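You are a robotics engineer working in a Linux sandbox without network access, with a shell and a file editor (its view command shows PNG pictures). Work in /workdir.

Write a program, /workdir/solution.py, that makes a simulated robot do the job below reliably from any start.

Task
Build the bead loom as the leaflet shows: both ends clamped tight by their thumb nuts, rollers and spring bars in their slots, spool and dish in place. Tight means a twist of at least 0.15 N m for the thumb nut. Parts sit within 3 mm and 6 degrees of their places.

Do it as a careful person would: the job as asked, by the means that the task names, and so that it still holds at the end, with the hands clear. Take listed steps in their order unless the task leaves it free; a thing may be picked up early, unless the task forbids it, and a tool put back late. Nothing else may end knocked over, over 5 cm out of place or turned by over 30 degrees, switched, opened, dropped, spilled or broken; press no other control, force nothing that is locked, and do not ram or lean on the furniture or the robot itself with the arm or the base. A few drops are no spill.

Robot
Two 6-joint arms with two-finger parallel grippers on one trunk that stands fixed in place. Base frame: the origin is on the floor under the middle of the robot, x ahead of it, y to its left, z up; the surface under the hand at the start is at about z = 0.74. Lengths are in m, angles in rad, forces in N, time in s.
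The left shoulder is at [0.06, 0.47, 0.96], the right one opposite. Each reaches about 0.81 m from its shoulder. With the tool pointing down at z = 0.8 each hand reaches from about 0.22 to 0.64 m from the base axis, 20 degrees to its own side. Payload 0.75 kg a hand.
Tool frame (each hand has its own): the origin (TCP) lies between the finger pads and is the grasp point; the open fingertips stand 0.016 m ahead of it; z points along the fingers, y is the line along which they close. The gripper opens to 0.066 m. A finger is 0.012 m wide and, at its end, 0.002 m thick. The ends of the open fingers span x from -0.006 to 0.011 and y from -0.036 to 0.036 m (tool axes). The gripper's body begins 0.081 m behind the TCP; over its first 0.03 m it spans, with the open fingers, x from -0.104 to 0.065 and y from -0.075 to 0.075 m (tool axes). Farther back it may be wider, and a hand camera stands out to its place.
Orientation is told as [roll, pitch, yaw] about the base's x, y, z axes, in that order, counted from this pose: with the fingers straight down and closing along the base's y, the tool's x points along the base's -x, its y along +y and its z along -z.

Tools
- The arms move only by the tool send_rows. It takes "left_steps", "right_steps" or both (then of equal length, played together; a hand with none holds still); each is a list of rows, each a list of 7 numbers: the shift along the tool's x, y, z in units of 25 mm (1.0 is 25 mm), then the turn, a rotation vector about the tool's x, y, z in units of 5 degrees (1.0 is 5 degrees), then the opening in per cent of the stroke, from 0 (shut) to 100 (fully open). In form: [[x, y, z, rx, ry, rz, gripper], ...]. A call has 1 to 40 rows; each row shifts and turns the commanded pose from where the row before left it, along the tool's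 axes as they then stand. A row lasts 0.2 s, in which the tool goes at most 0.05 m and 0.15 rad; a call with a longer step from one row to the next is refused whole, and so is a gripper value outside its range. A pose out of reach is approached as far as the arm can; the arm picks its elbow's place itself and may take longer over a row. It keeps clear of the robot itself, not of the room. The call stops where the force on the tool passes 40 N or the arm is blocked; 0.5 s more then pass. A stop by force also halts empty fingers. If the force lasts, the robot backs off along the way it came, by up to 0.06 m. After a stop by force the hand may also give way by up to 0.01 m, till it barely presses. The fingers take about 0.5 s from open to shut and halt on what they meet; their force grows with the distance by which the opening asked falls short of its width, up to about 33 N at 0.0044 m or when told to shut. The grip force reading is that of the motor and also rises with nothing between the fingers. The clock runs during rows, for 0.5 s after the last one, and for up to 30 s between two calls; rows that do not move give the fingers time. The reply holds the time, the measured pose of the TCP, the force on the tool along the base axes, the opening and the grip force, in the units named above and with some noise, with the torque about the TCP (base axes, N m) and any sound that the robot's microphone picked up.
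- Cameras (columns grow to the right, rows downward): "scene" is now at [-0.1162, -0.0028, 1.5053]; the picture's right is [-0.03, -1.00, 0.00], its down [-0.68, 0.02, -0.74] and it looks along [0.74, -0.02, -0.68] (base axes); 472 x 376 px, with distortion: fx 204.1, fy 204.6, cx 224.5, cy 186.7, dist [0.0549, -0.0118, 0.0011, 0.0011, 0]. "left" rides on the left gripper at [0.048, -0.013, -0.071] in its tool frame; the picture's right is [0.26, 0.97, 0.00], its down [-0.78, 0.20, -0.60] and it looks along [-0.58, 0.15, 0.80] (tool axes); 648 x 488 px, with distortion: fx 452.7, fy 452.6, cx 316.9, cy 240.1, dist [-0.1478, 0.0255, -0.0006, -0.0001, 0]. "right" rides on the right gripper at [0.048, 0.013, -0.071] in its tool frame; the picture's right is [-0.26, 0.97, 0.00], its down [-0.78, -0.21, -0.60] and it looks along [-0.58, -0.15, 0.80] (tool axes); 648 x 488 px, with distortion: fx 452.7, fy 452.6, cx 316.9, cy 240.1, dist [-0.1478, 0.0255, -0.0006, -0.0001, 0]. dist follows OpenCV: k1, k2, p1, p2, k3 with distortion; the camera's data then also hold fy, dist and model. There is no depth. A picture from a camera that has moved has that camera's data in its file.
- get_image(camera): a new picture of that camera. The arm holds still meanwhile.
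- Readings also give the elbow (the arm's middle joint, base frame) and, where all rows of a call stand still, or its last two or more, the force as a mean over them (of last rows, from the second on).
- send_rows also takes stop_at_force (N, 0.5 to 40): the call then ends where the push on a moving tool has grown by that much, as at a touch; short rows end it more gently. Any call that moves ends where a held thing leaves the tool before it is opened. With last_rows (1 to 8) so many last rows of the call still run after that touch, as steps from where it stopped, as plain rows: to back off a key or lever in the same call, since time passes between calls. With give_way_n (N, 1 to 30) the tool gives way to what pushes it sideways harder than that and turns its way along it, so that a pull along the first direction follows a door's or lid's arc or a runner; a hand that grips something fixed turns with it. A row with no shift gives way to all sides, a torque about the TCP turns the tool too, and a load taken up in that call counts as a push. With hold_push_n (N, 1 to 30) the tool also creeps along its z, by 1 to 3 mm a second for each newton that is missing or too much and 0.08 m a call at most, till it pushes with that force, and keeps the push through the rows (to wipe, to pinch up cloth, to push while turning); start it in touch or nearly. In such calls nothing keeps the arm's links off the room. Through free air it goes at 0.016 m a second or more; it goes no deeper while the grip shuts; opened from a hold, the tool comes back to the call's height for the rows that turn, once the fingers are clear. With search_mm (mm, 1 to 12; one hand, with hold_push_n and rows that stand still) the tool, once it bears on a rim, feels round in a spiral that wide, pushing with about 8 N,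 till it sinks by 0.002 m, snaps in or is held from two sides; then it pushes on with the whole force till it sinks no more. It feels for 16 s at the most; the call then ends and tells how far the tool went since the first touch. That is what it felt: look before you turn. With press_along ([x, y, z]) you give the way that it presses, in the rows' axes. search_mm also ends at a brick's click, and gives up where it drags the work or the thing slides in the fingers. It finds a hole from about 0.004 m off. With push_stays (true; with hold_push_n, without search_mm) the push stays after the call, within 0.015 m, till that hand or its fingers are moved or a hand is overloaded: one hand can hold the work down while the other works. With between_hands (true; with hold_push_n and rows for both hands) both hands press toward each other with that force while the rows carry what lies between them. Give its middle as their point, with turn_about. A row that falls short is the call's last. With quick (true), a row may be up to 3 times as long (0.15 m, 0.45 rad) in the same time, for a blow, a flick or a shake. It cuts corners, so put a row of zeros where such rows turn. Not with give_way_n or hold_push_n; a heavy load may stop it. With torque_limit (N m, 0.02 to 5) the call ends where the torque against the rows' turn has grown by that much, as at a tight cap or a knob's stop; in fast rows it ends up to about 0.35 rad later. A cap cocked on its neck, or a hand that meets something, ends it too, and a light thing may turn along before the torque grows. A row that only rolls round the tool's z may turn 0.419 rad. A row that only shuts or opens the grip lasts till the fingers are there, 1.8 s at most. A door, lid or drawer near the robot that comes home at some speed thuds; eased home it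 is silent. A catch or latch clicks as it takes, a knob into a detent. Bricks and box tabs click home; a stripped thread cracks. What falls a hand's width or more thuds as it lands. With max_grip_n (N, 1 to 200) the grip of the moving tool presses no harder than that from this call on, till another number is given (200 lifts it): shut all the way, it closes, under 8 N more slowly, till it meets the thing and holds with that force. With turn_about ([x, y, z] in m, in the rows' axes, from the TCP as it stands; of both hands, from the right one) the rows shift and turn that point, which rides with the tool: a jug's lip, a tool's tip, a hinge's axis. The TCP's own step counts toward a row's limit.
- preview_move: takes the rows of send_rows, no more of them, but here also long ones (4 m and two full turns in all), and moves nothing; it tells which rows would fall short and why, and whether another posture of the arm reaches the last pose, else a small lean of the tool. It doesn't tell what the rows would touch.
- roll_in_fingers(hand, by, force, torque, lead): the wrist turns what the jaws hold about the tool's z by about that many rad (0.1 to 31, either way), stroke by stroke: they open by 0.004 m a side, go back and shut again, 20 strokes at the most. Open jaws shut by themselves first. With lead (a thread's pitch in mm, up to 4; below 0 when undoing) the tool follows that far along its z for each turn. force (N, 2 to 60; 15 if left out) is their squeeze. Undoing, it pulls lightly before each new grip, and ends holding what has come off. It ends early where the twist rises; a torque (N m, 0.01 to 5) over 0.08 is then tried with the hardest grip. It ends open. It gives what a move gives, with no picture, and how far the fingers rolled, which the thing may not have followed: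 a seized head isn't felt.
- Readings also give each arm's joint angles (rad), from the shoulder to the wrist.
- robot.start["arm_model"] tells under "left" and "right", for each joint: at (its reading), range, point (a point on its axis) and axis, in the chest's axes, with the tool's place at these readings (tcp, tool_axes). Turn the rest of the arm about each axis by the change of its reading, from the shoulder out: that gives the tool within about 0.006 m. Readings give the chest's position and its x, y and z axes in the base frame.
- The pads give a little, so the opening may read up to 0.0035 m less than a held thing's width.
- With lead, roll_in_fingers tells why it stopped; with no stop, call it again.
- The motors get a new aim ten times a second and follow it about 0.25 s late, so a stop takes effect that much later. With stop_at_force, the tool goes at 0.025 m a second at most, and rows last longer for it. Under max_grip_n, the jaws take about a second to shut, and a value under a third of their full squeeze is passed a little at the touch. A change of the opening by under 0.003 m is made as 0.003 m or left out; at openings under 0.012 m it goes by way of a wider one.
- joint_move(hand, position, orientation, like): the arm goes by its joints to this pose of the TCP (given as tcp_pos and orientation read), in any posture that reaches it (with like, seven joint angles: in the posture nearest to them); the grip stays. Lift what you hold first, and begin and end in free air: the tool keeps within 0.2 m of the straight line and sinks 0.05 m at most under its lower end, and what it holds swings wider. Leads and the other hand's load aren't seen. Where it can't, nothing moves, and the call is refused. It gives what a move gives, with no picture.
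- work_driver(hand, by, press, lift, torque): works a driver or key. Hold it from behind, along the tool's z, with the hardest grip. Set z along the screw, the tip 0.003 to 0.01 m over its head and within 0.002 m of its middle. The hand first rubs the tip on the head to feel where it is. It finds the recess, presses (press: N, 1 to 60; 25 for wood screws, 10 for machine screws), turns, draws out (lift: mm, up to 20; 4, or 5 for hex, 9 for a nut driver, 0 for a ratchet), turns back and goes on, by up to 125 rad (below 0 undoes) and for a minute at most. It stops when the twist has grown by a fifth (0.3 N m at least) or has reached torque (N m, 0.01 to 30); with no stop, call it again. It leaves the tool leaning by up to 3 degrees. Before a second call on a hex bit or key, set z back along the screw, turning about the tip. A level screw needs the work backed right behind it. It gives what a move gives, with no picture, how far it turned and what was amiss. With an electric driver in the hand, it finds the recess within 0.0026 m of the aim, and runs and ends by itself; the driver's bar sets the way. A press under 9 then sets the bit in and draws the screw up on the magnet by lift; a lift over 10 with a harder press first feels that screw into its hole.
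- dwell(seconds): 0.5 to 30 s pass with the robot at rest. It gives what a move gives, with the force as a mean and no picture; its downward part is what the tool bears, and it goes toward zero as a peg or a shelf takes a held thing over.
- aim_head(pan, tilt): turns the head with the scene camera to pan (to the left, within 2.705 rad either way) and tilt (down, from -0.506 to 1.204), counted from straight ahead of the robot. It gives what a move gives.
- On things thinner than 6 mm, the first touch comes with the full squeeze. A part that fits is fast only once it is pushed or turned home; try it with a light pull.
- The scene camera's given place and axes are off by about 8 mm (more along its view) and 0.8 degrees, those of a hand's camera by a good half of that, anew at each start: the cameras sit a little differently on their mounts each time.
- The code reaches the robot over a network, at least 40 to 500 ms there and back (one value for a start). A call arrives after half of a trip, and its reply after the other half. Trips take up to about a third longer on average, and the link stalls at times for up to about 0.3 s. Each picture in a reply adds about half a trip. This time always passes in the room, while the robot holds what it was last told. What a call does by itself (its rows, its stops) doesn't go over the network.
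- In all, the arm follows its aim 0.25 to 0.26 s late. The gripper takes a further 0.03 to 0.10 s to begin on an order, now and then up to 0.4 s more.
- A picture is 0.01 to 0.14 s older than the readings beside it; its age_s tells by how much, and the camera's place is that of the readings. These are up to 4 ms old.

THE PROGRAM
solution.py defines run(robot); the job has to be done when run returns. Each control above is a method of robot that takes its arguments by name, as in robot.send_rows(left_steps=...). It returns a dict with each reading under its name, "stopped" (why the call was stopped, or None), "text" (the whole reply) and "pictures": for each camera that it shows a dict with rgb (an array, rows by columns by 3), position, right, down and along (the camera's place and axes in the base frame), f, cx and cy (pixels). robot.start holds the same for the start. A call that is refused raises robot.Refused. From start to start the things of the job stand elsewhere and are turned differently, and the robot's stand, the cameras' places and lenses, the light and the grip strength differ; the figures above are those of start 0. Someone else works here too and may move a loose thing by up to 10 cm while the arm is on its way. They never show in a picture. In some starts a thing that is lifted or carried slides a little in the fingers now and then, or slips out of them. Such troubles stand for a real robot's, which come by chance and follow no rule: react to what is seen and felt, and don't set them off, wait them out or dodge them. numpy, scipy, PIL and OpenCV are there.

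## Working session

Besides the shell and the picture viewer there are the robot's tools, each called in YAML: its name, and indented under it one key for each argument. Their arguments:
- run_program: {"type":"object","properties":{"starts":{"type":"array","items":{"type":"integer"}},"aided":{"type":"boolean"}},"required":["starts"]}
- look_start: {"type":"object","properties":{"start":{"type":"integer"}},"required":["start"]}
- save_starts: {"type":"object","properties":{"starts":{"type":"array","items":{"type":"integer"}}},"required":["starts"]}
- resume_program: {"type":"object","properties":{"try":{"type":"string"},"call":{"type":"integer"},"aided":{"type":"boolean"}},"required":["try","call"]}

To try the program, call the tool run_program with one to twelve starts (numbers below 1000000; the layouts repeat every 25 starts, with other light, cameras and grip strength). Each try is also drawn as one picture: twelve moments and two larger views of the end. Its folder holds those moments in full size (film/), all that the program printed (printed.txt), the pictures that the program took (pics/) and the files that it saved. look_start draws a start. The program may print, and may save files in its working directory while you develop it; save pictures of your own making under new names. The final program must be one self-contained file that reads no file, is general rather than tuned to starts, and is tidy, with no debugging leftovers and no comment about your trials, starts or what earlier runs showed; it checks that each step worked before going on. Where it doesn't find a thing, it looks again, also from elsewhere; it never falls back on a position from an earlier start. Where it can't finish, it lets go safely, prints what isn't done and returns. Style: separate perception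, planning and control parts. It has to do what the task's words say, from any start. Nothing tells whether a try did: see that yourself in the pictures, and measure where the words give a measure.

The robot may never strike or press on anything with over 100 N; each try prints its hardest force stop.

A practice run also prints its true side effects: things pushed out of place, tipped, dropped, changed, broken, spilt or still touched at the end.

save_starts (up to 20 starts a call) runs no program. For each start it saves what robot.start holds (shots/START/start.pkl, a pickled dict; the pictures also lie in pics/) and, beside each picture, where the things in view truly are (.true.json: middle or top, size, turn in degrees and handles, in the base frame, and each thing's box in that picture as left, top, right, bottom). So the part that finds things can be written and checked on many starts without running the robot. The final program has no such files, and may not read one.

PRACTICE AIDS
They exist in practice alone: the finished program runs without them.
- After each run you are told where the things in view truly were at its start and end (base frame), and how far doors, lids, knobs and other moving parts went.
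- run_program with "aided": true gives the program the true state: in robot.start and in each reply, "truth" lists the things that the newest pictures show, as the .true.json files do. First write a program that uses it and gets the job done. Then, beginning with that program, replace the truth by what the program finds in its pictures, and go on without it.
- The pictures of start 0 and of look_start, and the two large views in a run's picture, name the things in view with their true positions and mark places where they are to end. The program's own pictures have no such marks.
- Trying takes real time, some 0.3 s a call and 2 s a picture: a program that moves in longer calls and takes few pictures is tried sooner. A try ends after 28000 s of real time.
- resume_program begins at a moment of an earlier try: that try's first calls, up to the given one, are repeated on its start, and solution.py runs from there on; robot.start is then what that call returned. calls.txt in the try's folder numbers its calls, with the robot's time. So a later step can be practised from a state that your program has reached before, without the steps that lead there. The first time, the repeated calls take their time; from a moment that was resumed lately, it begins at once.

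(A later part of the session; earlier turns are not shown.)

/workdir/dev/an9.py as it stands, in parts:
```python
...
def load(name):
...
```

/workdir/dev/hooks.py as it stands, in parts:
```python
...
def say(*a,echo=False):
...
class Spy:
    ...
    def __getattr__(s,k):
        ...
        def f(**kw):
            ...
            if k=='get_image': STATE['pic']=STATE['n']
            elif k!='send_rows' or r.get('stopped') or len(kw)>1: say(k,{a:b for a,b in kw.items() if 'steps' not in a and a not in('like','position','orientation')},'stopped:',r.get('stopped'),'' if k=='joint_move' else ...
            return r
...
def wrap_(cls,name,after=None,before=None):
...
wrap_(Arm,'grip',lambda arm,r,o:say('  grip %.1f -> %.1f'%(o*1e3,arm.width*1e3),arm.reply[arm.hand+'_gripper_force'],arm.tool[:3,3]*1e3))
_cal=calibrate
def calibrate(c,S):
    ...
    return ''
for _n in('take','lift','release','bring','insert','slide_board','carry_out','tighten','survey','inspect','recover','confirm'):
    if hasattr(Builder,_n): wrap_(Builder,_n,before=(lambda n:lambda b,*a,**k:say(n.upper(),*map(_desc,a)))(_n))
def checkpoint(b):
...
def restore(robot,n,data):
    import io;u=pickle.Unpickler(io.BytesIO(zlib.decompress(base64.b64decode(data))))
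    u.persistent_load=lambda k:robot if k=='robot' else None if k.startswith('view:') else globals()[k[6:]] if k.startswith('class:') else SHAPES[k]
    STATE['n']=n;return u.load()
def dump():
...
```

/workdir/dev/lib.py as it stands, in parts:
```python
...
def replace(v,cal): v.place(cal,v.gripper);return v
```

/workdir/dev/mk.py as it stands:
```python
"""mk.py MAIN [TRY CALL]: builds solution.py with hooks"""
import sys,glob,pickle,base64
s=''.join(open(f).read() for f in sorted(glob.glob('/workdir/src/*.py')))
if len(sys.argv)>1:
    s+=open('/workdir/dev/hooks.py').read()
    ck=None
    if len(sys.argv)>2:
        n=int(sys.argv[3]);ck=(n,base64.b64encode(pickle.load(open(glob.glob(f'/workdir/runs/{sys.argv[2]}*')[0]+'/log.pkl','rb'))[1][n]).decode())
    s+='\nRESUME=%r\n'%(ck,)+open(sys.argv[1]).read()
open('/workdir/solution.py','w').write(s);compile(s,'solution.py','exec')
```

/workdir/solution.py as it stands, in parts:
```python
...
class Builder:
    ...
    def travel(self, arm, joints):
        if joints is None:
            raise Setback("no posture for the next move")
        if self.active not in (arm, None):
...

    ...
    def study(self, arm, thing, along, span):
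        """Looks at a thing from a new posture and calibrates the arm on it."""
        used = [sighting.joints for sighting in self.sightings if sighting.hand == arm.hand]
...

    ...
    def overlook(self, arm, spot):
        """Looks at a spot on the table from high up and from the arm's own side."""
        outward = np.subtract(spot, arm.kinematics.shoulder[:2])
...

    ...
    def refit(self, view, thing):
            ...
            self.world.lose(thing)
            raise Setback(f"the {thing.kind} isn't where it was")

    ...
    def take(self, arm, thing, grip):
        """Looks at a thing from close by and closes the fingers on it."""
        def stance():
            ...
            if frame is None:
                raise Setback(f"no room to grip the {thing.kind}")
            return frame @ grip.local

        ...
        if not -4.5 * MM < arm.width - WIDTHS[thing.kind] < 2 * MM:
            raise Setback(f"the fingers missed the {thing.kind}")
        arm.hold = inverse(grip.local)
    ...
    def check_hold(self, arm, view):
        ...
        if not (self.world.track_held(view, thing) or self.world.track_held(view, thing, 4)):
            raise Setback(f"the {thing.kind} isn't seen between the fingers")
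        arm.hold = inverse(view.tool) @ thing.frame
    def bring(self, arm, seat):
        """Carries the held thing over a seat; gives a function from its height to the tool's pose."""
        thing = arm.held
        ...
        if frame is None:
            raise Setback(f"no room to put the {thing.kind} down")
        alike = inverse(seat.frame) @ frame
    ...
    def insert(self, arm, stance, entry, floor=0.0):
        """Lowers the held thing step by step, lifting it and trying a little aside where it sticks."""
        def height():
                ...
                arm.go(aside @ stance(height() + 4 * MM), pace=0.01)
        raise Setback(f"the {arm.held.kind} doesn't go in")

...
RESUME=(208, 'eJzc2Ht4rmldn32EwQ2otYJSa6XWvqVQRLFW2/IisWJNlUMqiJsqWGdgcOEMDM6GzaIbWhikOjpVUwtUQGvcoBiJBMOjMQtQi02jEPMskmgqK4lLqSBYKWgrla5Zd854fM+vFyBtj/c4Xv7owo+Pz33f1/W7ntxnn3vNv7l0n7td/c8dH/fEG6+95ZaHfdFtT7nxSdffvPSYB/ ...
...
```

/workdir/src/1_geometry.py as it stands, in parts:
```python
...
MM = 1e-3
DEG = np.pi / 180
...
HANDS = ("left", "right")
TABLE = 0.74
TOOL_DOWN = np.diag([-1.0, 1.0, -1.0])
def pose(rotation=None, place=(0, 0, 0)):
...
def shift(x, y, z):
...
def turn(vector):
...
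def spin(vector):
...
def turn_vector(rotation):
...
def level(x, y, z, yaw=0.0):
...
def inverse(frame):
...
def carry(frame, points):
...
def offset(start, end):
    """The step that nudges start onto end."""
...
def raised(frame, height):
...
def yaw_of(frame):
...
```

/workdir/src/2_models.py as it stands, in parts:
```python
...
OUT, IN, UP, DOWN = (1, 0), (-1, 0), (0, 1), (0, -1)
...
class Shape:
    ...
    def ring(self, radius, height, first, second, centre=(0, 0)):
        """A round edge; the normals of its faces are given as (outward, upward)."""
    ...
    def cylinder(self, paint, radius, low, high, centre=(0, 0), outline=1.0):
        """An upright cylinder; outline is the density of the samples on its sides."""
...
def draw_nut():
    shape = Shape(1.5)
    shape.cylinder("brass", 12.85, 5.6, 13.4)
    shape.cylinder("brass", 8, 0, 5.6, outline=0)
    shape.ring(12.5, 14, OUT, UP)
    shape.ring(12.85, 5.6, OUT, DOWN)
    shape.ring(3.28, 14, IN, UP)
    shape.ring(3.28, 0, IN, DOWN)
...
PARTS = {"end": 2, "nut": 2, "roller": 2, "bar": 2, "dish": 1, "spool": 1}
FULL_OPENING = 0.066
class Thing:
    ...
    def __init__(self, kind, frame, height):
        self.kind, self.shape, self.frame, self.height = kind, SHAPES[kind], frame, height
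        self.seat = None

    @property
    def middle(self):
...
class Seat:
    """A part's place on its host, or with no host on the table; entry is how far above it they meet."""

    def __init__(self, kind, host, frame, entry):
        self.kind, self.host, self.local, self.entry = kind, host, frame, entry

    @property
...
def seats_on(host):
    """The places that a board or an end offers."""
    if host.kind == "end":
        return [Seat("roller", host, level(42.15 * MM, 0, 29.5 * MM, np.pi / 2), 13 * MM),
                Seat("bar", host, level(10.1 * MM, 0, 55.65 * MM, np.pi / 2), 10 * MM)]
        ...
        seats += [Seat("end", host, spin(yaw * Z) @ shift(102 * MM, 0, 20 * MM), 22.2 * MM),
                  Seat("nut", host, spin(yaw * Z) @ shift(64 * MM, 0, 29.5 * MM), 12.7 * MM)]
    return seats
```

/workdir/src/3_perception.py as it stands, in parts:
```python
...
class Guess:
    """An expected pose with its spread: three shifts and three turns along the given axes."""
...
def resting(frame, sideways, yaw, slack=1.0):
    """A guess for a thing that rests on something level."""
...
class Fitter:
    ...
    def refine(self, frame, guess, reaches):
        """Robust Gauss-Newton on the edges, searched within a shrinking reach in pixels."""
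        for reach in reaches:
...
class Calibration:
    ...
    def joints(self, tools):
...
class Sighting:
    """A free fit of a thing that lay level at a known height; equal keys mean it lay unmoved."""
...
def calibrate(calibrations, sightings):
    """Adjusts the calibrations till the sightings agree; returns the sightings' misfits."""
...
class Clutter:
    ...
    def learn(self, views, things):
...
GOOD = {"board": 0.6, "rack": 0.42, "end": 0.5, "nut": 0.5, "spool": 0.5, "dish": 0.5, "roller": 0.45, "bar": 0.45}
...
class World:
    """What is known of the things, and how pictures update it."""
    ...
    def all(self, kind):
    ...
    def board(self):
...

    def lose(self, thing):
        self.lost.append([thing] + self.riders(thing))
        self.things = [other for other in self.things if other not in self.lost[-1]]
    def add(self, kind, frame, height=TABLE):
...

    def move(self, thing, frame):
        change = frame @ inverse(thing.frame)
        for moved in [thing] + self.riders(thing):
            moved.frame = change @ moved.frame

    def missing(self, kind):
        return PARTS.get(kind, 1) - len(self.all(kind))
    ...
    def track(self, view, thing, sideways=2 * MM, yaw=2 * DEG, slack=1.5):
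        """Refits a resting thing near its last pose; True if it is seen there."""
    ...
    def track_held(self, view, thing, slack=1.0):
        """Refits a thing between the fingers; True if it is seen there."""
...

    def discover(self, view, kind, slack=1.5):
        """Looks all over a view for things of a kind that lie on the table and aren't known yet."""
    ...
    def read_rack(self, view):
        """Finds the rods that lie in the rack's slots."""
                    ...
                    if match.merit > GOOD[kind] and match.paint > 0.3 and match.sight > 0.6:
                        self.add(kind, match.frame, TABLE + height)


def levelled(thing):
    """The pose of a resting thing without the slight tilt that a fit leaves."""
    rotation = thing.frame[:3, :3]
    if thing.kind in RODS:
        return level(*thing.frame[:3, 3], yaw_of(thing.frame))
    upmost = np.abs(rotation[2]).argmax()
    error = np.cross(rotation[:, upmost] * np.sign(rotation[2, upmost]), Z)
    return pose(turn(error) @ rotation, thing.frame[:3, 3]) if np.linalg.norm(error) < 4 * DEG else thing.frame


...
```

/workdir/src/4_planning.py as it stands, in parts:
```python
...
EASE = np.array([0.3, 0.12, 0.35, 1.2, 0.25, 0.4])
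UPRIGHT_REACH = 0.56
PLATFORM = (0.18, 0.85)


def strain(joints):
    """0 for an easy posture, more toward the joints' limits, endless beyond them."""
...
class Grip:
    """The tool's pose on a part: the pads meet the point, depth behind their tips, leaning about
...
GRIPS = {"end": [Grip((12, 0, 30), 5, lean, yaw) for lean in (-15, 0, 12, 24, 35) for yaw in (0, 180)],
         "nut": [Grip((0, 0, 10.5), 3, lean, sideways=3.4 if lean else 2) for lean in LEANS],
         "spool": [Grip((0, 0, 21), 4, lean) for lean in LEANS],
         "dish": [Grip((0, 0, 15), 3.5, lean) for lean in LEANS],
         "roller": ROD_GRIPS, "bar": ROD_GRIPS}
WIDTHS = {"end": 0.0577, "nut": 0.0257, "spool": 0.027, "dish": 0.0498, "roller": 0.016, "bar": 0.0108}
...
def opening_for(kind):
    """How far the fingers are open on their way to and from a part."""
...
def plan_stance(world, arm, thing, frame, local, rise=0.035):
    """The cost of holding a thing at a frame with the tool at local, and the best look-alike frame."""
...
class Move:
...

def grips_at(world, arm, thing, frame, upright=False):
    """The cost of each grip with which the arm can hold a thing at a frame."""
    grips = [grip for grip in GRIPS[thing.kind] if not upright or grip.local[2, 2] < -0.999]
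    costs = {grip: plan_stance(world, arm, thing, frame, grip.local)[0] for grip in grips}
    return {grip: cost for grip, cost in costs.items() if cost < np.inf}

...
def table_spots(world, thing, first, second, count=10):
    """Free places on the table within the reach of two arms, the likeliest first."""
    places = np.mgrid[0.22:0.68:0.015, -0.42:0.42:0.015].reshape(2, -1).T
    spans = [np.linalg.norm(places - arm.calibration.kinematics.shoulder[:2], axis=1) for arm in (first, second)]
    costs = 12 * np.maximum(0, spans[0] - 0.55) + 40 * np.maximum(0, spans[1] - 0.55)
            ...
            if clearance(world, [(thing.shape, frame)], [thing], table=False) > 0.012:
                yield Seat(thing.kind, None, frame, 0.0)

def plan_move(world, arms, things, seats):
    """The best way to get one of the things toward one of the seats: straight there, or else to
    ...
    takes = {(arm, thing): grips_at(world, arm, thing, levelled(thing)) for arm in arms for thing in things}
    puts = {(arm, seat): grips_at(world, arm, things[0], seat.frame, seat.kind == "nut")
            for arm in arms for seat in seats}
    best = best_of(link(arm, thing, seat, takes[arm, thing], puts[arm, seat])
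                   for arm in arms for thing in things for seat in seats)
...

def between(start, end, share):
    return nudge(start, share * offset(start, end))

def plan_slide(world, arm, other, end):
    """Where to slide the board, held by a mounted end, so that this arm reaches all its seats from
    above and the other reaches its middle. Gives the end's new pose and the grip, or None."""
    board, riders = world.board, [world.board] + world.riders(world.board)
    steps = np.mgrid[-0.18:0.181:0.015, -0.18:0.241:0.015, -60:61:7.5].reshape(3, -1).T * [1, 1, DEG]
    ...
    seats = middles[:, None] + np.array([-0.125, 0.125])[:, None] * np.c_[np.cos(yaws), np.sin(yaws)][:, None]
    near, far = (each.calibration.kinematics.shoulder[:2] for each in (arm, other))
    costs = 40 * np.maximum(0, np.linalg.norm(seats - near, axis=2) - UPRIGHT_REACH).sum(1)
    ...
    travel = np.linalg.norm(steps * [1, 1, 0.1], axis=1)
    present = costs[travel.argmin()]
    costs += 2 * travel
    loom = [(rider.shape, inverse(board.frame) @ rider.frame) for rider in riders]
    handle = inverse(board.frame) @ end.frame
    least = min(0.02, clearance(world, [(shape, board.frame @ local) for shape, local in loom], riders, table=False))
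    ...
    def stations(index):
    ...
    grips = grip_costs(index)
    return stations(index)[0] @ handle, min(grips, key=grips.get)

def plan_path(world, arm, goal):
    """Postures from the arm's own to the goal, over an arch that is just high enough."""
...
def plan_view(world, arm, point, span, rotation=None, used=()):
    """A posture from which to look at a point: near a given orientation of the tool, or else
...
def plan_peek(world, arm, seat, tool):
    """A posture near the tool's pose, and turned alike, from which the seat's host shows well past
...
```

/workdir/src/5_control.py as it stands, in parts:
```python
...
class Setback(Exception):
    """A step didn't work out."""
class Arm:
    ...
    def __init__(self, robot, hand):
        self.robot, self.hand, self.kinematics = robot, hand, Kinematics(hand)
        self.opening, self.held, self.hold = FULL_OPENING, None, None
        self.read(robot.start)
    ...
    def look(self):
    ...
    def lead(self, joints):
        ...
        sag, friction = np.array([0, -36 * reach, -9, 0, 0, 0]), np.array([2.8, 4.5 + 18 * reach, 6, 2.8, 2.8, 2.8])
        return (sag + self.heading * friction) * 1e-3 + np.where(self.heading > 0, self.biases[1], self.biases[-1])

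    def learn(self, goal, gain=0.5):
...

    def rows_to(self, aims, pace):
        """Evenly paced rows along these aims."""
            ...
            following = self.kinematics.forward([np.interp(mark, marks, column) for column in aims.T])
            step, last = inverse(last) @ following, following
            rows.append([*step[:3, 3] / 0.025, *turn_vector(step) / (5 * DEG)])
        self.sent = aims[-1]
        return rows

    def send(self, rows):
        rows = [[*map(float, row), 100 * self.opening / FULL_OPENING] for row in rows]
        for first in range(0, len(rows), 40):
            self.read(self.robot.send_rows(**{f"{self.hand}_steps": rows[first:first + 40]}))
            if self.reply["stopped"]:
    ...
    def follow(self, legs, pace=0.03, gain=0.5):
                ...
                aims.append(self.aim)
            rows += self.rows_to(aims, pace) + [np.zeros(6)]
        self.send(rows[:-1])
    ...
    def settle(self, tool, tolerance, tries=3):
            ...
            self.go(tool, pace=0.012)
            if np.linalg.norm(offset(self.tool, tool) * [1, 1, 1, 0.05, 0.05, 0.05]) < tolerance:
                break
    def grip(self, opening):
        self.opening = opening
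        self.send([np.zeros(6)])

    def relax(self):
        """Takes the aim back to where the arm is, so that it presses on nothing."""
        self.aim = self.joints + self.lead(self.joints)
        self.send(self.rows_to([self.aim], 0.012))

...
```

```bash
cd /workdir; python - <<'E'
import re
def sub(f,a,b):
    s=open(f).read();assert s.count(a)==1,(f,a,s.count(a));open(f,'w').write(s.replace(a,b))
f='src/2_models.py'
sub(f,'''    shape.cylinder("brass", 12.85, 5.6, 13.4)
    shape.cylinder("brass", 8, 0, 5.6, outline=0)
    shape.ring(12.5, 14, OUT, UP)
    shape.ring(12.85, 5.6, OUT, DOWN)
''','''    shape.cylinder("brass", 12.7, 5.6, 13.4)
    shape.cylinder("brass", 8, 0, 5.6, outline=0)
    shape.ring(12.35, 14, OUT, UP)
    shape.ring(12.7, 5.6, OUT, DOWN)
''')
sub(f,'''        self.seat = None

''','''        self.seat, self.tight, self.moves = None, False, 0

''')
sub(f,'''    """A part's place on its host, or with no host on the table; entry is how far above it they meet."""

    def __init__(self, kind, host, frame, entry):
        self.kind, self.host, self.local, self.entry = kind, host, frame, entry
''','''    """A part's place on its host, or with no host on the table. A part that is lowered onto it meets
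    its rim at the height entry, and comes to rest at the height floor."""

    def __init__(self, kind, host, frame, entry, floor=0.0):
        self.kind, self.host, self.local, self.entry, self.floor = kind, host, frame, entry, floor
''')
sub(f,"np.pi / 2), 13 * MM)","np.pi / 2), 17 * MM)")
sub(f,"29.5 * MM), 12.7 * MM)]","29.5 * MM), 12.7 * MM, 5.5 * MM)]")

f='src/3_perception.py'
sub(f,'''    def lose(self, thing):
        self.lost.append''','''    def loose(self, kind):
        return [thing for thing in self.all(kind) if not thing.seat]

    def seated(self, kind):
        return [thing for thing in self.all(kind) if thing.seat]

    def open_seats(self, kind):
        hosts, taken = self.all("board") + self.seated("end"), [thing.seat for thing in self.things]
        return [seat for seat in self.seats if seat.kind == kind and seat.host in hosts and seat not in taken]

    def lose(self, thing):
        thing.seat, thing.moves = None, thing.moves + 1
        self.lost.append''')
sub(f,'''    def move(self, thing, frame):
        change = frame @ inverse(thing.frame)
''','''    def move(self, thing, frame):
        """Moves a thing, and with it all that it is assembled with."""
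        change = frame @ inverse(thing.frame)
        while thing.seat:
            thing = thing.seat.host
''')
sub(f,'''    def discover(self''','''    def fit_seat(self, view, seat, thing=None):
        """The pose of a part that is seen within 3 mm and 6 degrees of its seat, or else None."""
        rest = raised(seat.frame, 0 if thing and thing.tight else seat.floor / 2)
        guess = Guess(rest, (MM, MM, 4 * MM), (2 * DEG, 2 * DEG, 2 * DEG))
        match = self.fitter(view, seat.kind, thing).match(guess, tries=2, enough=GOOD[seat.kind] + 0.1)
        error = offset(rest, match.frame)
        near = np.linalg.norm(error[:3]) < 3 * MM + rest[2, 3] - seat.frame[2, 3] and np.linalg.norm(error[3:]) < 6 * DEG
        return match.frame if near and match.merit > GOOD[seat.kind] else None

    def discover(self''')
sub(f,'''                        self.add(kind, match.frame, TABLE + height)
''','''                        self.add(kind, match.frame, TABLE + height)

    def read_seats(self, view, kind):
        """Finds missing parts that sit in their seats after all."""
        for seat in self.open_seats(kind):
            if self.missing(kind) and self.track(view, seat.host) and self.fit_seat(view, seat) is not None:
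                self.put(self.add(kind, seat.frame), seat)

    def put(self, thing, seat):
        thing.frame, thing.height, thing.tight = seat.frame, seat.frame[2, 3], False
        thing.seat = seat if seat.host else None
''')

f='src/4_planning.py'
sub(f,'''def grips_at(world, arm, thing, frame, upright=False):
    """The cost of each grip with which the arm can hold a thing at a frame."""
    grips = [grip for grip in GRIPS[thing.kind] if not upright or grip.local[2, 2] < -0.999]
    costs = {grip: plan_stance(world, arm, thing, frame, grip.local)[0] for grip in grips}
''','''def grips_at(world, arm, thing, frame):
    """The cost of each grip with which the arm can hold a thing at a frame."""
    costs = {grip: plan_stance(world, arm, thing, frame, grip.local)[0] for grip in GRIPS[thing.kind]}
''')
sub(f,'''    puts = {(arm, seat): grips_at(world, arm, things[0], seat.frame, seat.kind == "nut")
            for arm in arms for seat in seats}
''','''    puts = {(arm, seat): grips_at(world, arm, things[0], seat.frame) for arm in arms for seat in seats}
''')
sub(f,"yield Seat(thing.kind, None, frame, 0.0)","yield Seat(thing.kind, None, frame, 8 * MM)")
sub(f,'''def between(start, end, share):''','''def plan_tightening(arms, nut):
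    """The arm that turns a nut best, and its tool's pose on the nut's seat. The fingers stand
    across the loom, and swing to either side short of the end's posts."""
    options = [(arm, Grip((0, 0, 10.5), 4.5, yaw=yaw, sideways=1.5).local) for arm in arms for yaw in (0, 180)]
    swings = np.array([spin(angle * Z) for angle in (-SWING, SWING)])
    costs = [strain(arm.calibration.joints(nut.seat.frame @ local @ swings)).max() for arm, local in options]
    return options[np.argmin(costs)] if min(costs) < np.inf else None


def between(start, end, share):''')
sub(f,"UPRIGHT_REACH = 0.56\n","UPRIGHT_REACH = 0.56\nSWING = 0.41\n")
sub(f,'''    present = costs[travel.argmin()]
''','''    present = costs[travel.argmin()]
    if present < 0.3:
        return None
''')

f='src/5_control.py'
sub(f,'''        return (sag + self.heading * friction) * 1e-3 + np.where(self.heading > 0, self.biases[1], self.biases[-1])
''','''        learnt = sum((1 + way * self.heading) / 2 * bias for way, bias in self.biases.items())
        return (sag + self.heading * friction) * 1e-3 + learnt
''')
sub(f,'''    def rows_to(self''','''    def row(self, step=np.eye(4)):
        return np.r_[step[:3, 3] / 0.025, turn_vector(step) / (5 * DEG), 100 * self.opening / FULL_OPENING].tolist()

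    def rows_to(self''')
sub(f,'''            step, last = inverse(last) @ following, following
            rows.append([*step[:3, 3] / 0.025, *turn_vector(step) / (5 * DEG)])
''','''            rows.append(self.row(inverse(last) @ following))
            last = following
''')
sub(f,'''    def send(self, rows):
        rows = [[*map(float, row), 100 * self.opening / FULL_OPENING] for row in rows]
''','''    def send(self, rows, **options):
''')
sub(f,'''rows[first:first + 40]}))''','''rows[first:first + 40]}, **options))''')
sub(f,"pace) + [np.zeros(6)]","pace) + [self.row()]")
sub(f,"[1, 1, 1, 0.05, 0.05, 0.05]) < tolerance","[1, 1, 0.5, 0.05, 0.05, 0.05]) < tolerance")
sub(f,'''        self.send([np.zeros(6)])
''','''        self.send([self.row()], max_grip_n=200)

    def roll_rows(self, opening, angle):
        """Rows that set the fingers and then roll the wrist to an angle from its aim."""
        self.opening, half = opening, (self.aim[5] + angle - self.sent[5]) / 2
        self.sent = self.sent + [0, 0, 0, 0, 0, 2 * half]
        return [self.row(), self.row(spin(half * Z)), self.row(spin(half * Z)), self.row()]

    def ratchet(self, strokes, opening, squeeze):
        """Turns what stands between the fingers clockwise; gives the twist that the last stroke met."""
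        rows = []
        for _ in range(strokes):
            rows += self.roll_rows(opening, -SWING) + self.roll_rows(0.0, SWING)
        self.send(rows, max_grip_n=squeeze)
        return self.reply[f"{self.hand}_moment"][2]
''')
sub(f,'''presses on nothing."""
''','''presses on nothing."""
        self.heading = np.zeros(6)
''')
E
cat > src/6_task.py <<'E'


# ---------------------------------------------------------------------------------------------
# The job: looking round, the skills, and their order
# ---------------------------------------------------------------------------------------------

ORDER = ("end", "nut", "roller", "bar", "spool", "dish")
SURVEY = ((0.44, 0.03), (0.38, 0.25), (0.56, 0.15), (0.58, 0.3), (0.3, 0.15), (0.3, 0.38), (0.62, 0.03))
TIGHT = 0.2
PATIENCE = 14


class Builder:
    def __init__(self, robot):
        self.robot, self.world = robot, World()
        self.arms = [Arm(robot, hand) for hand in HANDS]
        self.sightings, self.searched, self.active = [], [], None

    # Getting about

    def park(self, arm):
        tool = level(0.32, 0.38 * arm.side, 1.0, -0.3 * arm.side) @ pose(TOOL_DOWN)
        arm.follow(plan_path(self.world, arm, arm.calibration.joints(tool)))

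    def travel(self, arm, joints):
        if joints is None:
            raise Setback("no posture for the next move")
        if self.active not in (arm, None):
            self.park(self.active)
        self.active = arm
        arm.follow(plan_path(self.world, arm, joints))

    def look_at(self, arm, point, span, rotation=None, used=()):
        arm.opening = FULL_OPENING
        self.travel(arm, plan_view(self.world, arm, point, span, rotation, used))
        return arm.look()

    def nearer_arm(self, point):
        return min(self.arms, key=lambda arm: np.linalg.norm(point - arm.kinematics.shoulder) - 0.1 * (arm is self.active))

    # Finding things

    def study(self, arm, thing, along, span):
        """Looks at a thing from a new posture and calibrates the arm on it."""
        used = [sighting.joints for sighting in self.sightings if sighting.hand == arm.hand]
        view = self.look_at(arm, carry(thing.frame, thing.shape.middle + along * X), span, used=used)
        doubt = 1 / (1 + len(used))
        fitter = self.world.fitter(view, thing.kind, thing)
        match = fitter.match(resting(levelled(thing), 0.025 * doubt, 0.07 * doubt, 14 * doubt), enough=0.8)
        if match.merit < GOOD[thing.kind] + 0.08:
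            return
        match = fitter.refine(match.frame, Guess(match.frame, 0.05, 0.3), (3, 2, 2))
        self.sightings.append(Sighting(view, match, (thing, thing.moves), TABLE))
        calibrate({each.hand: each.calibration for each in self.arms}, self.sightings)
        frame = arm.calibration.tool(view.joints) @ arm.calibration.mount @ self.sightings[-1].seen
        self.world.move(thing, level(*frame[:2, 3], TABLE, yaw_of(frame)))

    def scan(self, view):
        for kind in ("board", "rack", "end", "spool", "dish", "nut"):
            if self.world.missing(kind):
                self.world.discover(view, kind)
        self.world.read_rack(view)

    def overlook(self, arm, spot):
        """Looks at a spot on the table from high up and from the arm's own side."""
        outward = np.subtract(spot, arm.kinematics.shoulder[:2])
        return self.look_at(arm, np.r_[spot, TABLE], 0.38, turn(np.arctan2(*outward[::-1]) * Z) @ TOOL_DOWN)

    def get_bearings(self):
        world = self.world
        for arm in self.arms:
            arm.regain_track()
            self.park(arm)
        for arm in self.arms:
            for x, y in SURVEY:
                if world.missing("board"):
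                    world.discover(self.overlook(arm, (x, y * arm.side)), "board", 14)
            for along, span in ((0, 0.36), (0.05, 0.28), (-0.05, 0.28), (0, 0.24), (0, 0.3)):
                self.study(arm, world.board, along, span)
            views = []
            for x, y in SURVEY[1:4]:
                views.append(self.overlook(arm, (x, y * arm.side)))
                self.scan(views[-1])
            for thing in world.all("end") + world.all("rack"):
                if thing.frame[1, 3] * arm.side > 0:
                    for span in (0.22, 0.19):
                        self.study(arm, thing, 0, span)
            for view in views:
                view.place(arm.calibration, view.gripper)
                self.scan(view)
            world.clutter.learn(views, world.things)

    def search(self, kind):
        """Looks for a missing thing round where it was last known, and then all over the table."""
        world = self.world
        count, last = world.missing(kind), [group[0].middle[:2] for group in world.lost if group[0].kind == kind]
        spots = [(spot, span) for span in (0.34, 0.25, 0.3) for spot in last]
        spots += [((x, y * arm.side), 0.34) for arm in self.arms for x, y in SURVEY]
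        for spot, span in spots:
            point = np.r_[spot, TABLE]
            arm = self.nearer_arm(point)
            view = self.look_at(arm, point, span, used=self.searched)
            self.searched.append(arm.joints)
            self.scan(view)
            world.read_seats(view, kind)
            if world.missing(kind):
                world.discover(view, kind)
            if world.missing(kind) < count:
                return
        raise Setback(f"a {kind} can't be found")

    def refit(self, view, thing):
        if not (self.world.track(view, thing, 3 * MM, 2 * DEG) or self.world.track(view, thing, 12 * MM, 15 * DEG, 3)):
            self.world.lose(thing)
            raise Setback(f"the {thing.kind} isn't where it was")

    def confirm(self, arm, thing):
        """Checks from up to three sides that a part sits in its seat."""
        used = []
        for span in (0.17, 0.2, 0.15):
            view = self.look_at(arm, thing.middle, span + 0.7 * thing.shape.radius, None if used else arm.tool[:3, :3], used)
            used.append(arm.joints)
            if self.world.track(view, thing.seat.host) and self.world.fit_seat(view, thing.seat, thing) is not None:
                return
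        self.world.lose(thing)
        raise Setback(f"the {thing.kind} isn't in its place")

    # Skills

    def approach(self, arm, thing, tool):
        """Brings the open fingers down round a thing."""
        height = carry(thing.frame, thing.shape.hull)[:, 2].max() - carry(tool, (0, 0, 16 * MM))[2]
        arm.opening = opening_for(thing.kind)
        self.travel(arm, arm.calibration.joints(tool @ shift(0, 0, -height - 0.025)))
        arm.settle(tool @ shift(0, 0, -height - 0.008), 1.8 * MM)
        arm.go(tool @ shift(0, 0, -5 * MM), pace=0.012)
        arm.settle(tool, 1.6 * MM)

    def take(self, arm, thing, grip):
        """Looks at a thing from close by and closes the fingers on it."""
        def stance():
            frame = plan_stance(self.world, arm, thing, levelled(thing), grip.local)[1]
            if frame is None:
                raise Setback(f"no room to grip the {thing.kind}")
            return frame @ grip.local

        self.refit(self.look_at(arm, thing.middle, 0.13 + thing.shape.radius, stance()[:3, :3]), thing)
        tool = stance()
        self.approach(arm, thing, tool)
        arm.grip(0.0)
        if not -4.5 * MM < arm.width - WIDTHS[thing.kind] < 2 * MM:
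            raise Setback(f"the fingers missed the {thing.kind}")
        arm.hold = inverse(grip.local)
        arm.hold[:3, 3] += (inverse(arm.tool) @ tool)[:3, 3] * [1, 0, 1]

    def lift(self, arm, thing):
        arm.held, thing.seat = thing, None
        arm.go(raised(arm.tool, 0.03), pace=0.012)

    def release(self, arm, thing):
        arm.relax()
        arm.held = None
        arm.grip(opening_for(thing.kind))
        height = carry(thing.frame, thing.shape.hull)[:, 2].max() - carry(arm.tool, (0, 0, 16 * MM))[2]
        arm.go(arm.tool @ shift(0, 0, -height - 0.03), pace=0.015)

    def check_hold(self, arm, view):
        thing = arm.held
        thing.frame = view.tool @ arm.hold
        if not (self.world.track_held(view, thing) or self.world.track_held(view, thing, 4)):
            raise Setback(f"the {thing.kind} isn't seen between the fingers")
        arm.hold = inverse(view.tool) @ thing.frame

    def bring(self, arm, seat):
        """Carries the held thing over a seat; gives a function from its height to the tool's pose."""
        thing = arm.held
        frame = plan_stance(self.world, arm, thing, seat.frame, inverse(arm.hold))[1]
        if frame is None:
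            raise Setback(f"no room to put the {thing.kind} down")
        alike = inverse(seat.frame) @ frame

        def stance(height):
            base = levelled(seat.host) @ seat.local if seat.host else seat.frame
            return raised(base @ alike, height) @ inverse(arm.hold)

        if seat.host:
            self.travel(arm, plan_peek(self.world, arm, seat, stance(seat.entry + 0.04)))
            view = arm.look()
            self.check_hold(arm, view)
            self.refit(view, seat.host)
        self.travel(arm, arm.calibration.joints(stance(seat.entry + 0.03)))
        arm.go(stance(seat.entry + 0.012))
        self.check_hold(arm, arm.look())
        return stance

    def insert(self, arm, seat, stance):
        """Lowers the held thing step by step, lifting it and trying a little aside where it sticks."""
        def height():
            return arm.tool[2, 3] - stance(0)[2, 3]

        home, lowest = seat.floor + min(4 * MM, (seat.entry - seat.floor) / 2), seat.floor - 3.5 * MM
        arm.settle(stance(seat.entry + 5 * MM), 1.2 * MM, 2)
        misses, aside = 0, np.eye(4)
        for _ in range(40):
            start = height()
            target = max(start - 9 * MM, lowest)
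            arm.go(aside @ stance(target), pace=0.005, gain=0)
            arm.learn(arm.calibration.joints(aside @ stance(height())), 0.4)
            if height() < home and target == lowest:
                return
            if height() > target + 3 * MM and (height() > seat.entry - 2.5 * MM or height() > start - 2 * MM):
                misses += 1
                if misses > 16:
                    break
                radius = 0.55 * MM * np.sqrt(misses - 1)
                aside = shift(radius * np.cos(2.4 * misses), radius * np.sin(2.4 * misses), 0)
                arm.go(aside @ stance(height() + 4 * MM), pace=0.01)
        raise Setback(f"the {arm.held.kind} doesn't go in")

    def place(self, arm, seat):
        thing = arm.held
        self.insert(arm, seat, self.bring(arm, seat))
        self.release(arm, thing)
        self.world.put(thing, seat)

    def carry_out(self, move):
        self.take(move.arm, move.thing, move.grip)
        self.lift(move.arm, move.thing)
        self.place(move.arm, move.seat)
        if move.seat.host:
            self.confirm(move.arm, move.thing)

    def slide_board(self, arm, end, goal, grip):
        """Slides the loom over the table, held by one of its ends."""
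        self.take(arm, end, grip)
        start, hold = arm.tool, inverse(arm.tool) @ self.world.board.frame
        goal = goal @ inverse(end.frame) @ start
        biases = {way: bias.copy() for way, bias in arm.biases.items()}
        count = int(np.linalg.norm(offset(start, goal) * [1, 1, 1, 0.1, 0.1, 0.1]) / 0.008) + 1
        for step in range(1, count + 4):
            arm.go(between(start, goal, min(1, step / count)), pace=0.008, gain=0.8)
        arm.biases = biases
        frame = arm.tool @ hold
        self.world.move(self.world.board, level(*frame[:2, 3], TABLE, yaw_of(frame)))
        self.release(arm, end)
        self.refit(self.look_at(arm, self.world.board.middle, 0.3), self.world.board)
        self.confirm(arm, end)

    def tighten(self, nut):
        """Turns a nut down in short strokes till the pads slip on it at more than the twist asked for."""
        plan = plan_tightening(self.arms, nut)
        if plan is None:
            raise Setback("no arm reaches the nut from above")
        (arm, local), world, gap = plan, self.world, WIDTHS["nut"] + 6 * MM

        def stance():
            return levelled(world.board) @ nut.seat.local @ local

        self.refit(self.look_at(arm, nut.middle, 0.17, stance()[:3, :3]), world.board)
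        self.approach(arm, nut, stance())
        for squeeze in (24, 24, 24, 24, 28, 34):
            for _ in range(4):
                nut.tight = arm.ratchet(3, gap, squeeze) > TIGHT and arm.ratchet(1, gap, squeeze + 4) > TIGHT
                if nut.tight or arm.width < WIDTHS["nut"] - 2 * MM:
                    break
            arm.grip(opening_for("nut"))
            if nut.tight:
                break
            arm.go(stance())
            world.follow_nut(arm.look(), nut)
            arm.settle(stance(), 1.6 * MM)
        arm.go(raised(stance(), 0.06))
        self.confirm(arm, nut)
        if not nut.tight:
            raise Setback("the nut doesn't get tight")

    # The order of things

    def advance(self):
        """Does the next step of the leaflet; False if there is none left."""
        world = self.world
        if world.missing("board"):
            self.search("board")
        for kind in ORDER:
            slack = [nut for nut in world.seated(kind) if kind == "nut" and not nut.tight]
            if len(world.seated(kind)) == PARTS[kind] and not slack:
                continue
            slide = plan_slide(world, *self.arms)
            if slide:
                self.slide_board(*slide)
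            elif slack:
                self.tighten(slack[0])
            elif world.loose(kind):
                move = plan_move(world, self.arms, world.loose(kind), world.open_seats(kind))
                if not move.arm:
                    raise Setback(f"no way to put the {kind} in its place")
                self.carry_out(move)
            else:
                self.search(kind)
            return True
        return False

    def recover(self):
        """Gets the working hand free and empty."""
        arm, world = self.active, self.world
        thing = arm.held
        if thing and arm.width < WIDTHS[thing.kind] - 6 * MM:
            world.lose(thing)
            arm.held = thing = None
        if not thing:
            arm.relax()
            arm.grip(max(arm.opening, min(FULL_OPENING, arm.width + 0.01)))
        arm.go(raised(arm.tool, max(0.0, 0.87 - arm.tool[2, 3])), pace=0.015)
        arm.regain_track()
        if thing:
            spots = list(table_spots(world, thing, arm, arm))
            self.place(arm, min(spots, key=lambda spot: plan_stance(world, arm, thing, spot.frame, inverse(arm.hold))[0]))
E
python - <<'E'
def sub(f,a,b):
    s=open(f).read();assert s.count(a)==1,(f,a,s.count(a));open(f,'w').write(s.replace(a,b))
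f='/workdir/src/5_control.py'
sub(f,'''        self.opening, self.held, self.hold =''','''        self.side = np.sign(self.kinematics.shoulder[1])
        self.opening, self.held, self.hold =''')
f='/workdir/src/3_perception.py'
sub(f,'''    def discover(self''','''    def follow_nut(self, view, nut):
        """Shifts the loom to where one of its nuts is seen."""
        guess = Guess(raised(nut.frame, nut.seat.floor / 2), (3 * MM, 3 * MM, 2 * MM), 0.5 * DEG)
        match = self.fitter(view, "nut", nut, held=True).match(guess, enough=GOOD["nut"])
        if match.merit > GOOD["nut"] - 0.1:
            self.move(nut, shift(*offset(nut.frame, match.frame)[:2], 0) @ nut.frame)

    def discover(self''')
f='/workdir/src/4_planning.py'
sub(f,'''def plan_slide(world, arm, other, end):
    """Where to slide the board, held by a mounted end, so that this arm reaches all its seats from
    above and the other reaches its middle. Gives the end's new pose and the grip, or None."""
''','''def plan_slide(world, arm, other):
    """Where to slide the board, held by a mounted end, so that this arm reaches all its seats from
    above and the other reaches its middle. Gives the arm, the end, its new pose and the grip, or None."""
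    if not world.seated("end"):
        return None
    end = min(world.seated("end"), key=lambda end: np.linalg.norm(end.middle - arm.kinematics.shoulder))
''')
sub(f,"return stations(index)[0] @ handle, min(grips, key=grips.get)","return arm, end, stations(index)[0] @ handle, min(grips, key=grips.get)")
sub(f,"near, far = (each.calibration.kinematics.shoulder[:2]","near, far = (each.kinematics.shoulder[:2]")
sub(f,"places - arm.calibration.kinematics.shoulder[:2]","places - arm.kinematics.shoulder[:2]")
f='/workdir/dev/hooks.py'
sub(f,"'survey','inspect','recover','confirm'","'search','inspect','recover','confirm'")
sub(f,"or r.get('stopped') or len(kw)>1:","or r.get('stopped') or r.get('sound') or 'sound' in r['text']:")
sub(f,"_cal=calibrate","wrap_(Arm,'ratchet',lambda arm,r,*a:say('  ratchet',a,'twist',r,'w%.1f'%(arm.width*1e3),arm.reply[arm.hand+'_gripper_force'],arm.tool[:3,3]*1e3))\n_cal=calibrate")
sub(f,"u.persistent_load","u.persistent_load")  if False else None
sub(f,"    STATE['n']=n;return u.load()","""    STATE['n']=n;b=u.load()
    if 'patch' in globals(): patch(b)
    return b""")
E
cat > dev/m5.py <<'E'
def patch(b):
    b.searched=getattr(b,'searched',[])
    for a in b.arms: a.side=np.sign(a.kinematics.shoulder[1])
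    for t in b.world.things: t.__dict__.setdefault('tight',False);t.__dict__.setdefault('moves',0)
    for s in b.world.seats:
        n=min([x for x in seats_on(s.host) if x.kind==s.kind],key=lambda x:np.linalg.norm(x.local-s.local));s.entry,s.floor,s.local=n.entry,n.floor,n.local
def run(robot):
    robot=Spy(robot)
    try:
        if RESUME: b=restore(robot,*RESUME)
        else:
            b=Builder(robot);b.get_bearings();checkpoint(b)
        for i in range(30):
            if not b.advance(): break
            checkpoint(b)
        for a in b.arms: b.park(a)
    except Exception: say(traceback.format_exc()[-700:],echo=True)
    dump()
E
python dev/mk.py dev/m5.py 013 165
```

```text
(no output)
```

resume_program:
  try: "013_start2"
  call: 165

```text
start 2: the program ran to its end; ended at 733 s after 158 calls; force stops 0; side effects: loom end is still touched; loom nut is still touched; picture: runs/017_start2/film.png
truly, at the start (base frame, m): bead loom board middle [0.452, 0.047, 0.763], turned -22.0 degrees; bead loom end middle [0.375, 0.254, 0.771], turned -34.0 degrees; warp roller middle [0.603, 0.355, 0.756], turned -93.0 degrees; spring bar middle [0.601, 0.317, 0.755], turned -93.0 degrees; bead loom end middle [0.419, -0.149, 0.771], turned 3.0 degrees; warp roller middle [0.599, 0.279, 0.756], turned -93.0 degrees; spring bar middle [0.597, 0.241, 0.755], turned -93.0 degrees; bead dish middle [0.652, -0.363, 0.751], turned -71.0 degrees; warp spool middle [0.631, -0.155, 0.757], turned -97.0 degrees; thumb nut middle [0.551, -0.117, 0.747], turned -84.0 degrees; thumb nut middle [0.584, -0.278, 0.747], turned -128.0 degrees; roller rest middle [0.6, 0.297, 0.752], turned -93.0 degrees; bead loom leaflet middle [0.776,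 0.082, 0.873], turned -92.0 degrees
truly, at the end (base frame, m): bead loom board middle [0.415, 0.063, 0.763], turned 30.0 degrees; bead loom end middle [0.326, 0.012, 0.791], turned -149.0 degrees; warp roller middle [0.603, 0.355, 0.756], turned -93.0 degrees; spring bar middle [0.601, 0.317, 0.755], turned -93.0 degrees; bead loom end middle [0.503, 0.115, 0.791], turned 31.0 degrees; warp roller middle [0.599, 0.279, 0.756], turned -93.0 degrees; spring bar middle [0.597, 0.241, 0.755], turned -93.0 degrees; bead dish middle [0.652, -0.363, 0.751], turned -71.0 degrees; warp spool middle [0.631, -0.155, 0.757], turned -97.0 degrees; thumb nut middle [0.47, 0.095, 0.777], turned -81.0 degrees; thumb nut middle [0.359, 0.031, 0.777], turned -157.0 degrees; roller rest middle [0.6, 0.297, 0.752], turned -93.0 degrees; bead loom leaflet middle [0.776, 0.082, 0.873], turned -92.0 degrees
323 733s =f(self,*a,**k)
  File "solution.py", line 1715, in tighten
    nut.tight = arm.ratchet(3, gap, squeeze) > TIGHT and arm.ratchet(1, gap, squeeze + 4) > TIGHT
                                                         ~~~~~~~~~~~^^^^^^^^^^^^^^^^^^^^^
  File "solution.py", line 1795, in g
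    r=f(self,*a,**k)
  File "solution.py", line 1433, in ratchet
    self.send(rows, max_grip_n=squeeze)
    ~~~~~~~~~^^^^^^^^^^^^^^^^^^^^^^^^^^
  File "solution.py", line 1385, in send
    raise Setback(f"the {self.hand} arm was stopped: {self.reply['stopped']}")
<run_path>.Setback: the left arm was stopped: stopped in row 8 (left hand): the held thing left the tool; the commanded pose is now the measured one
```

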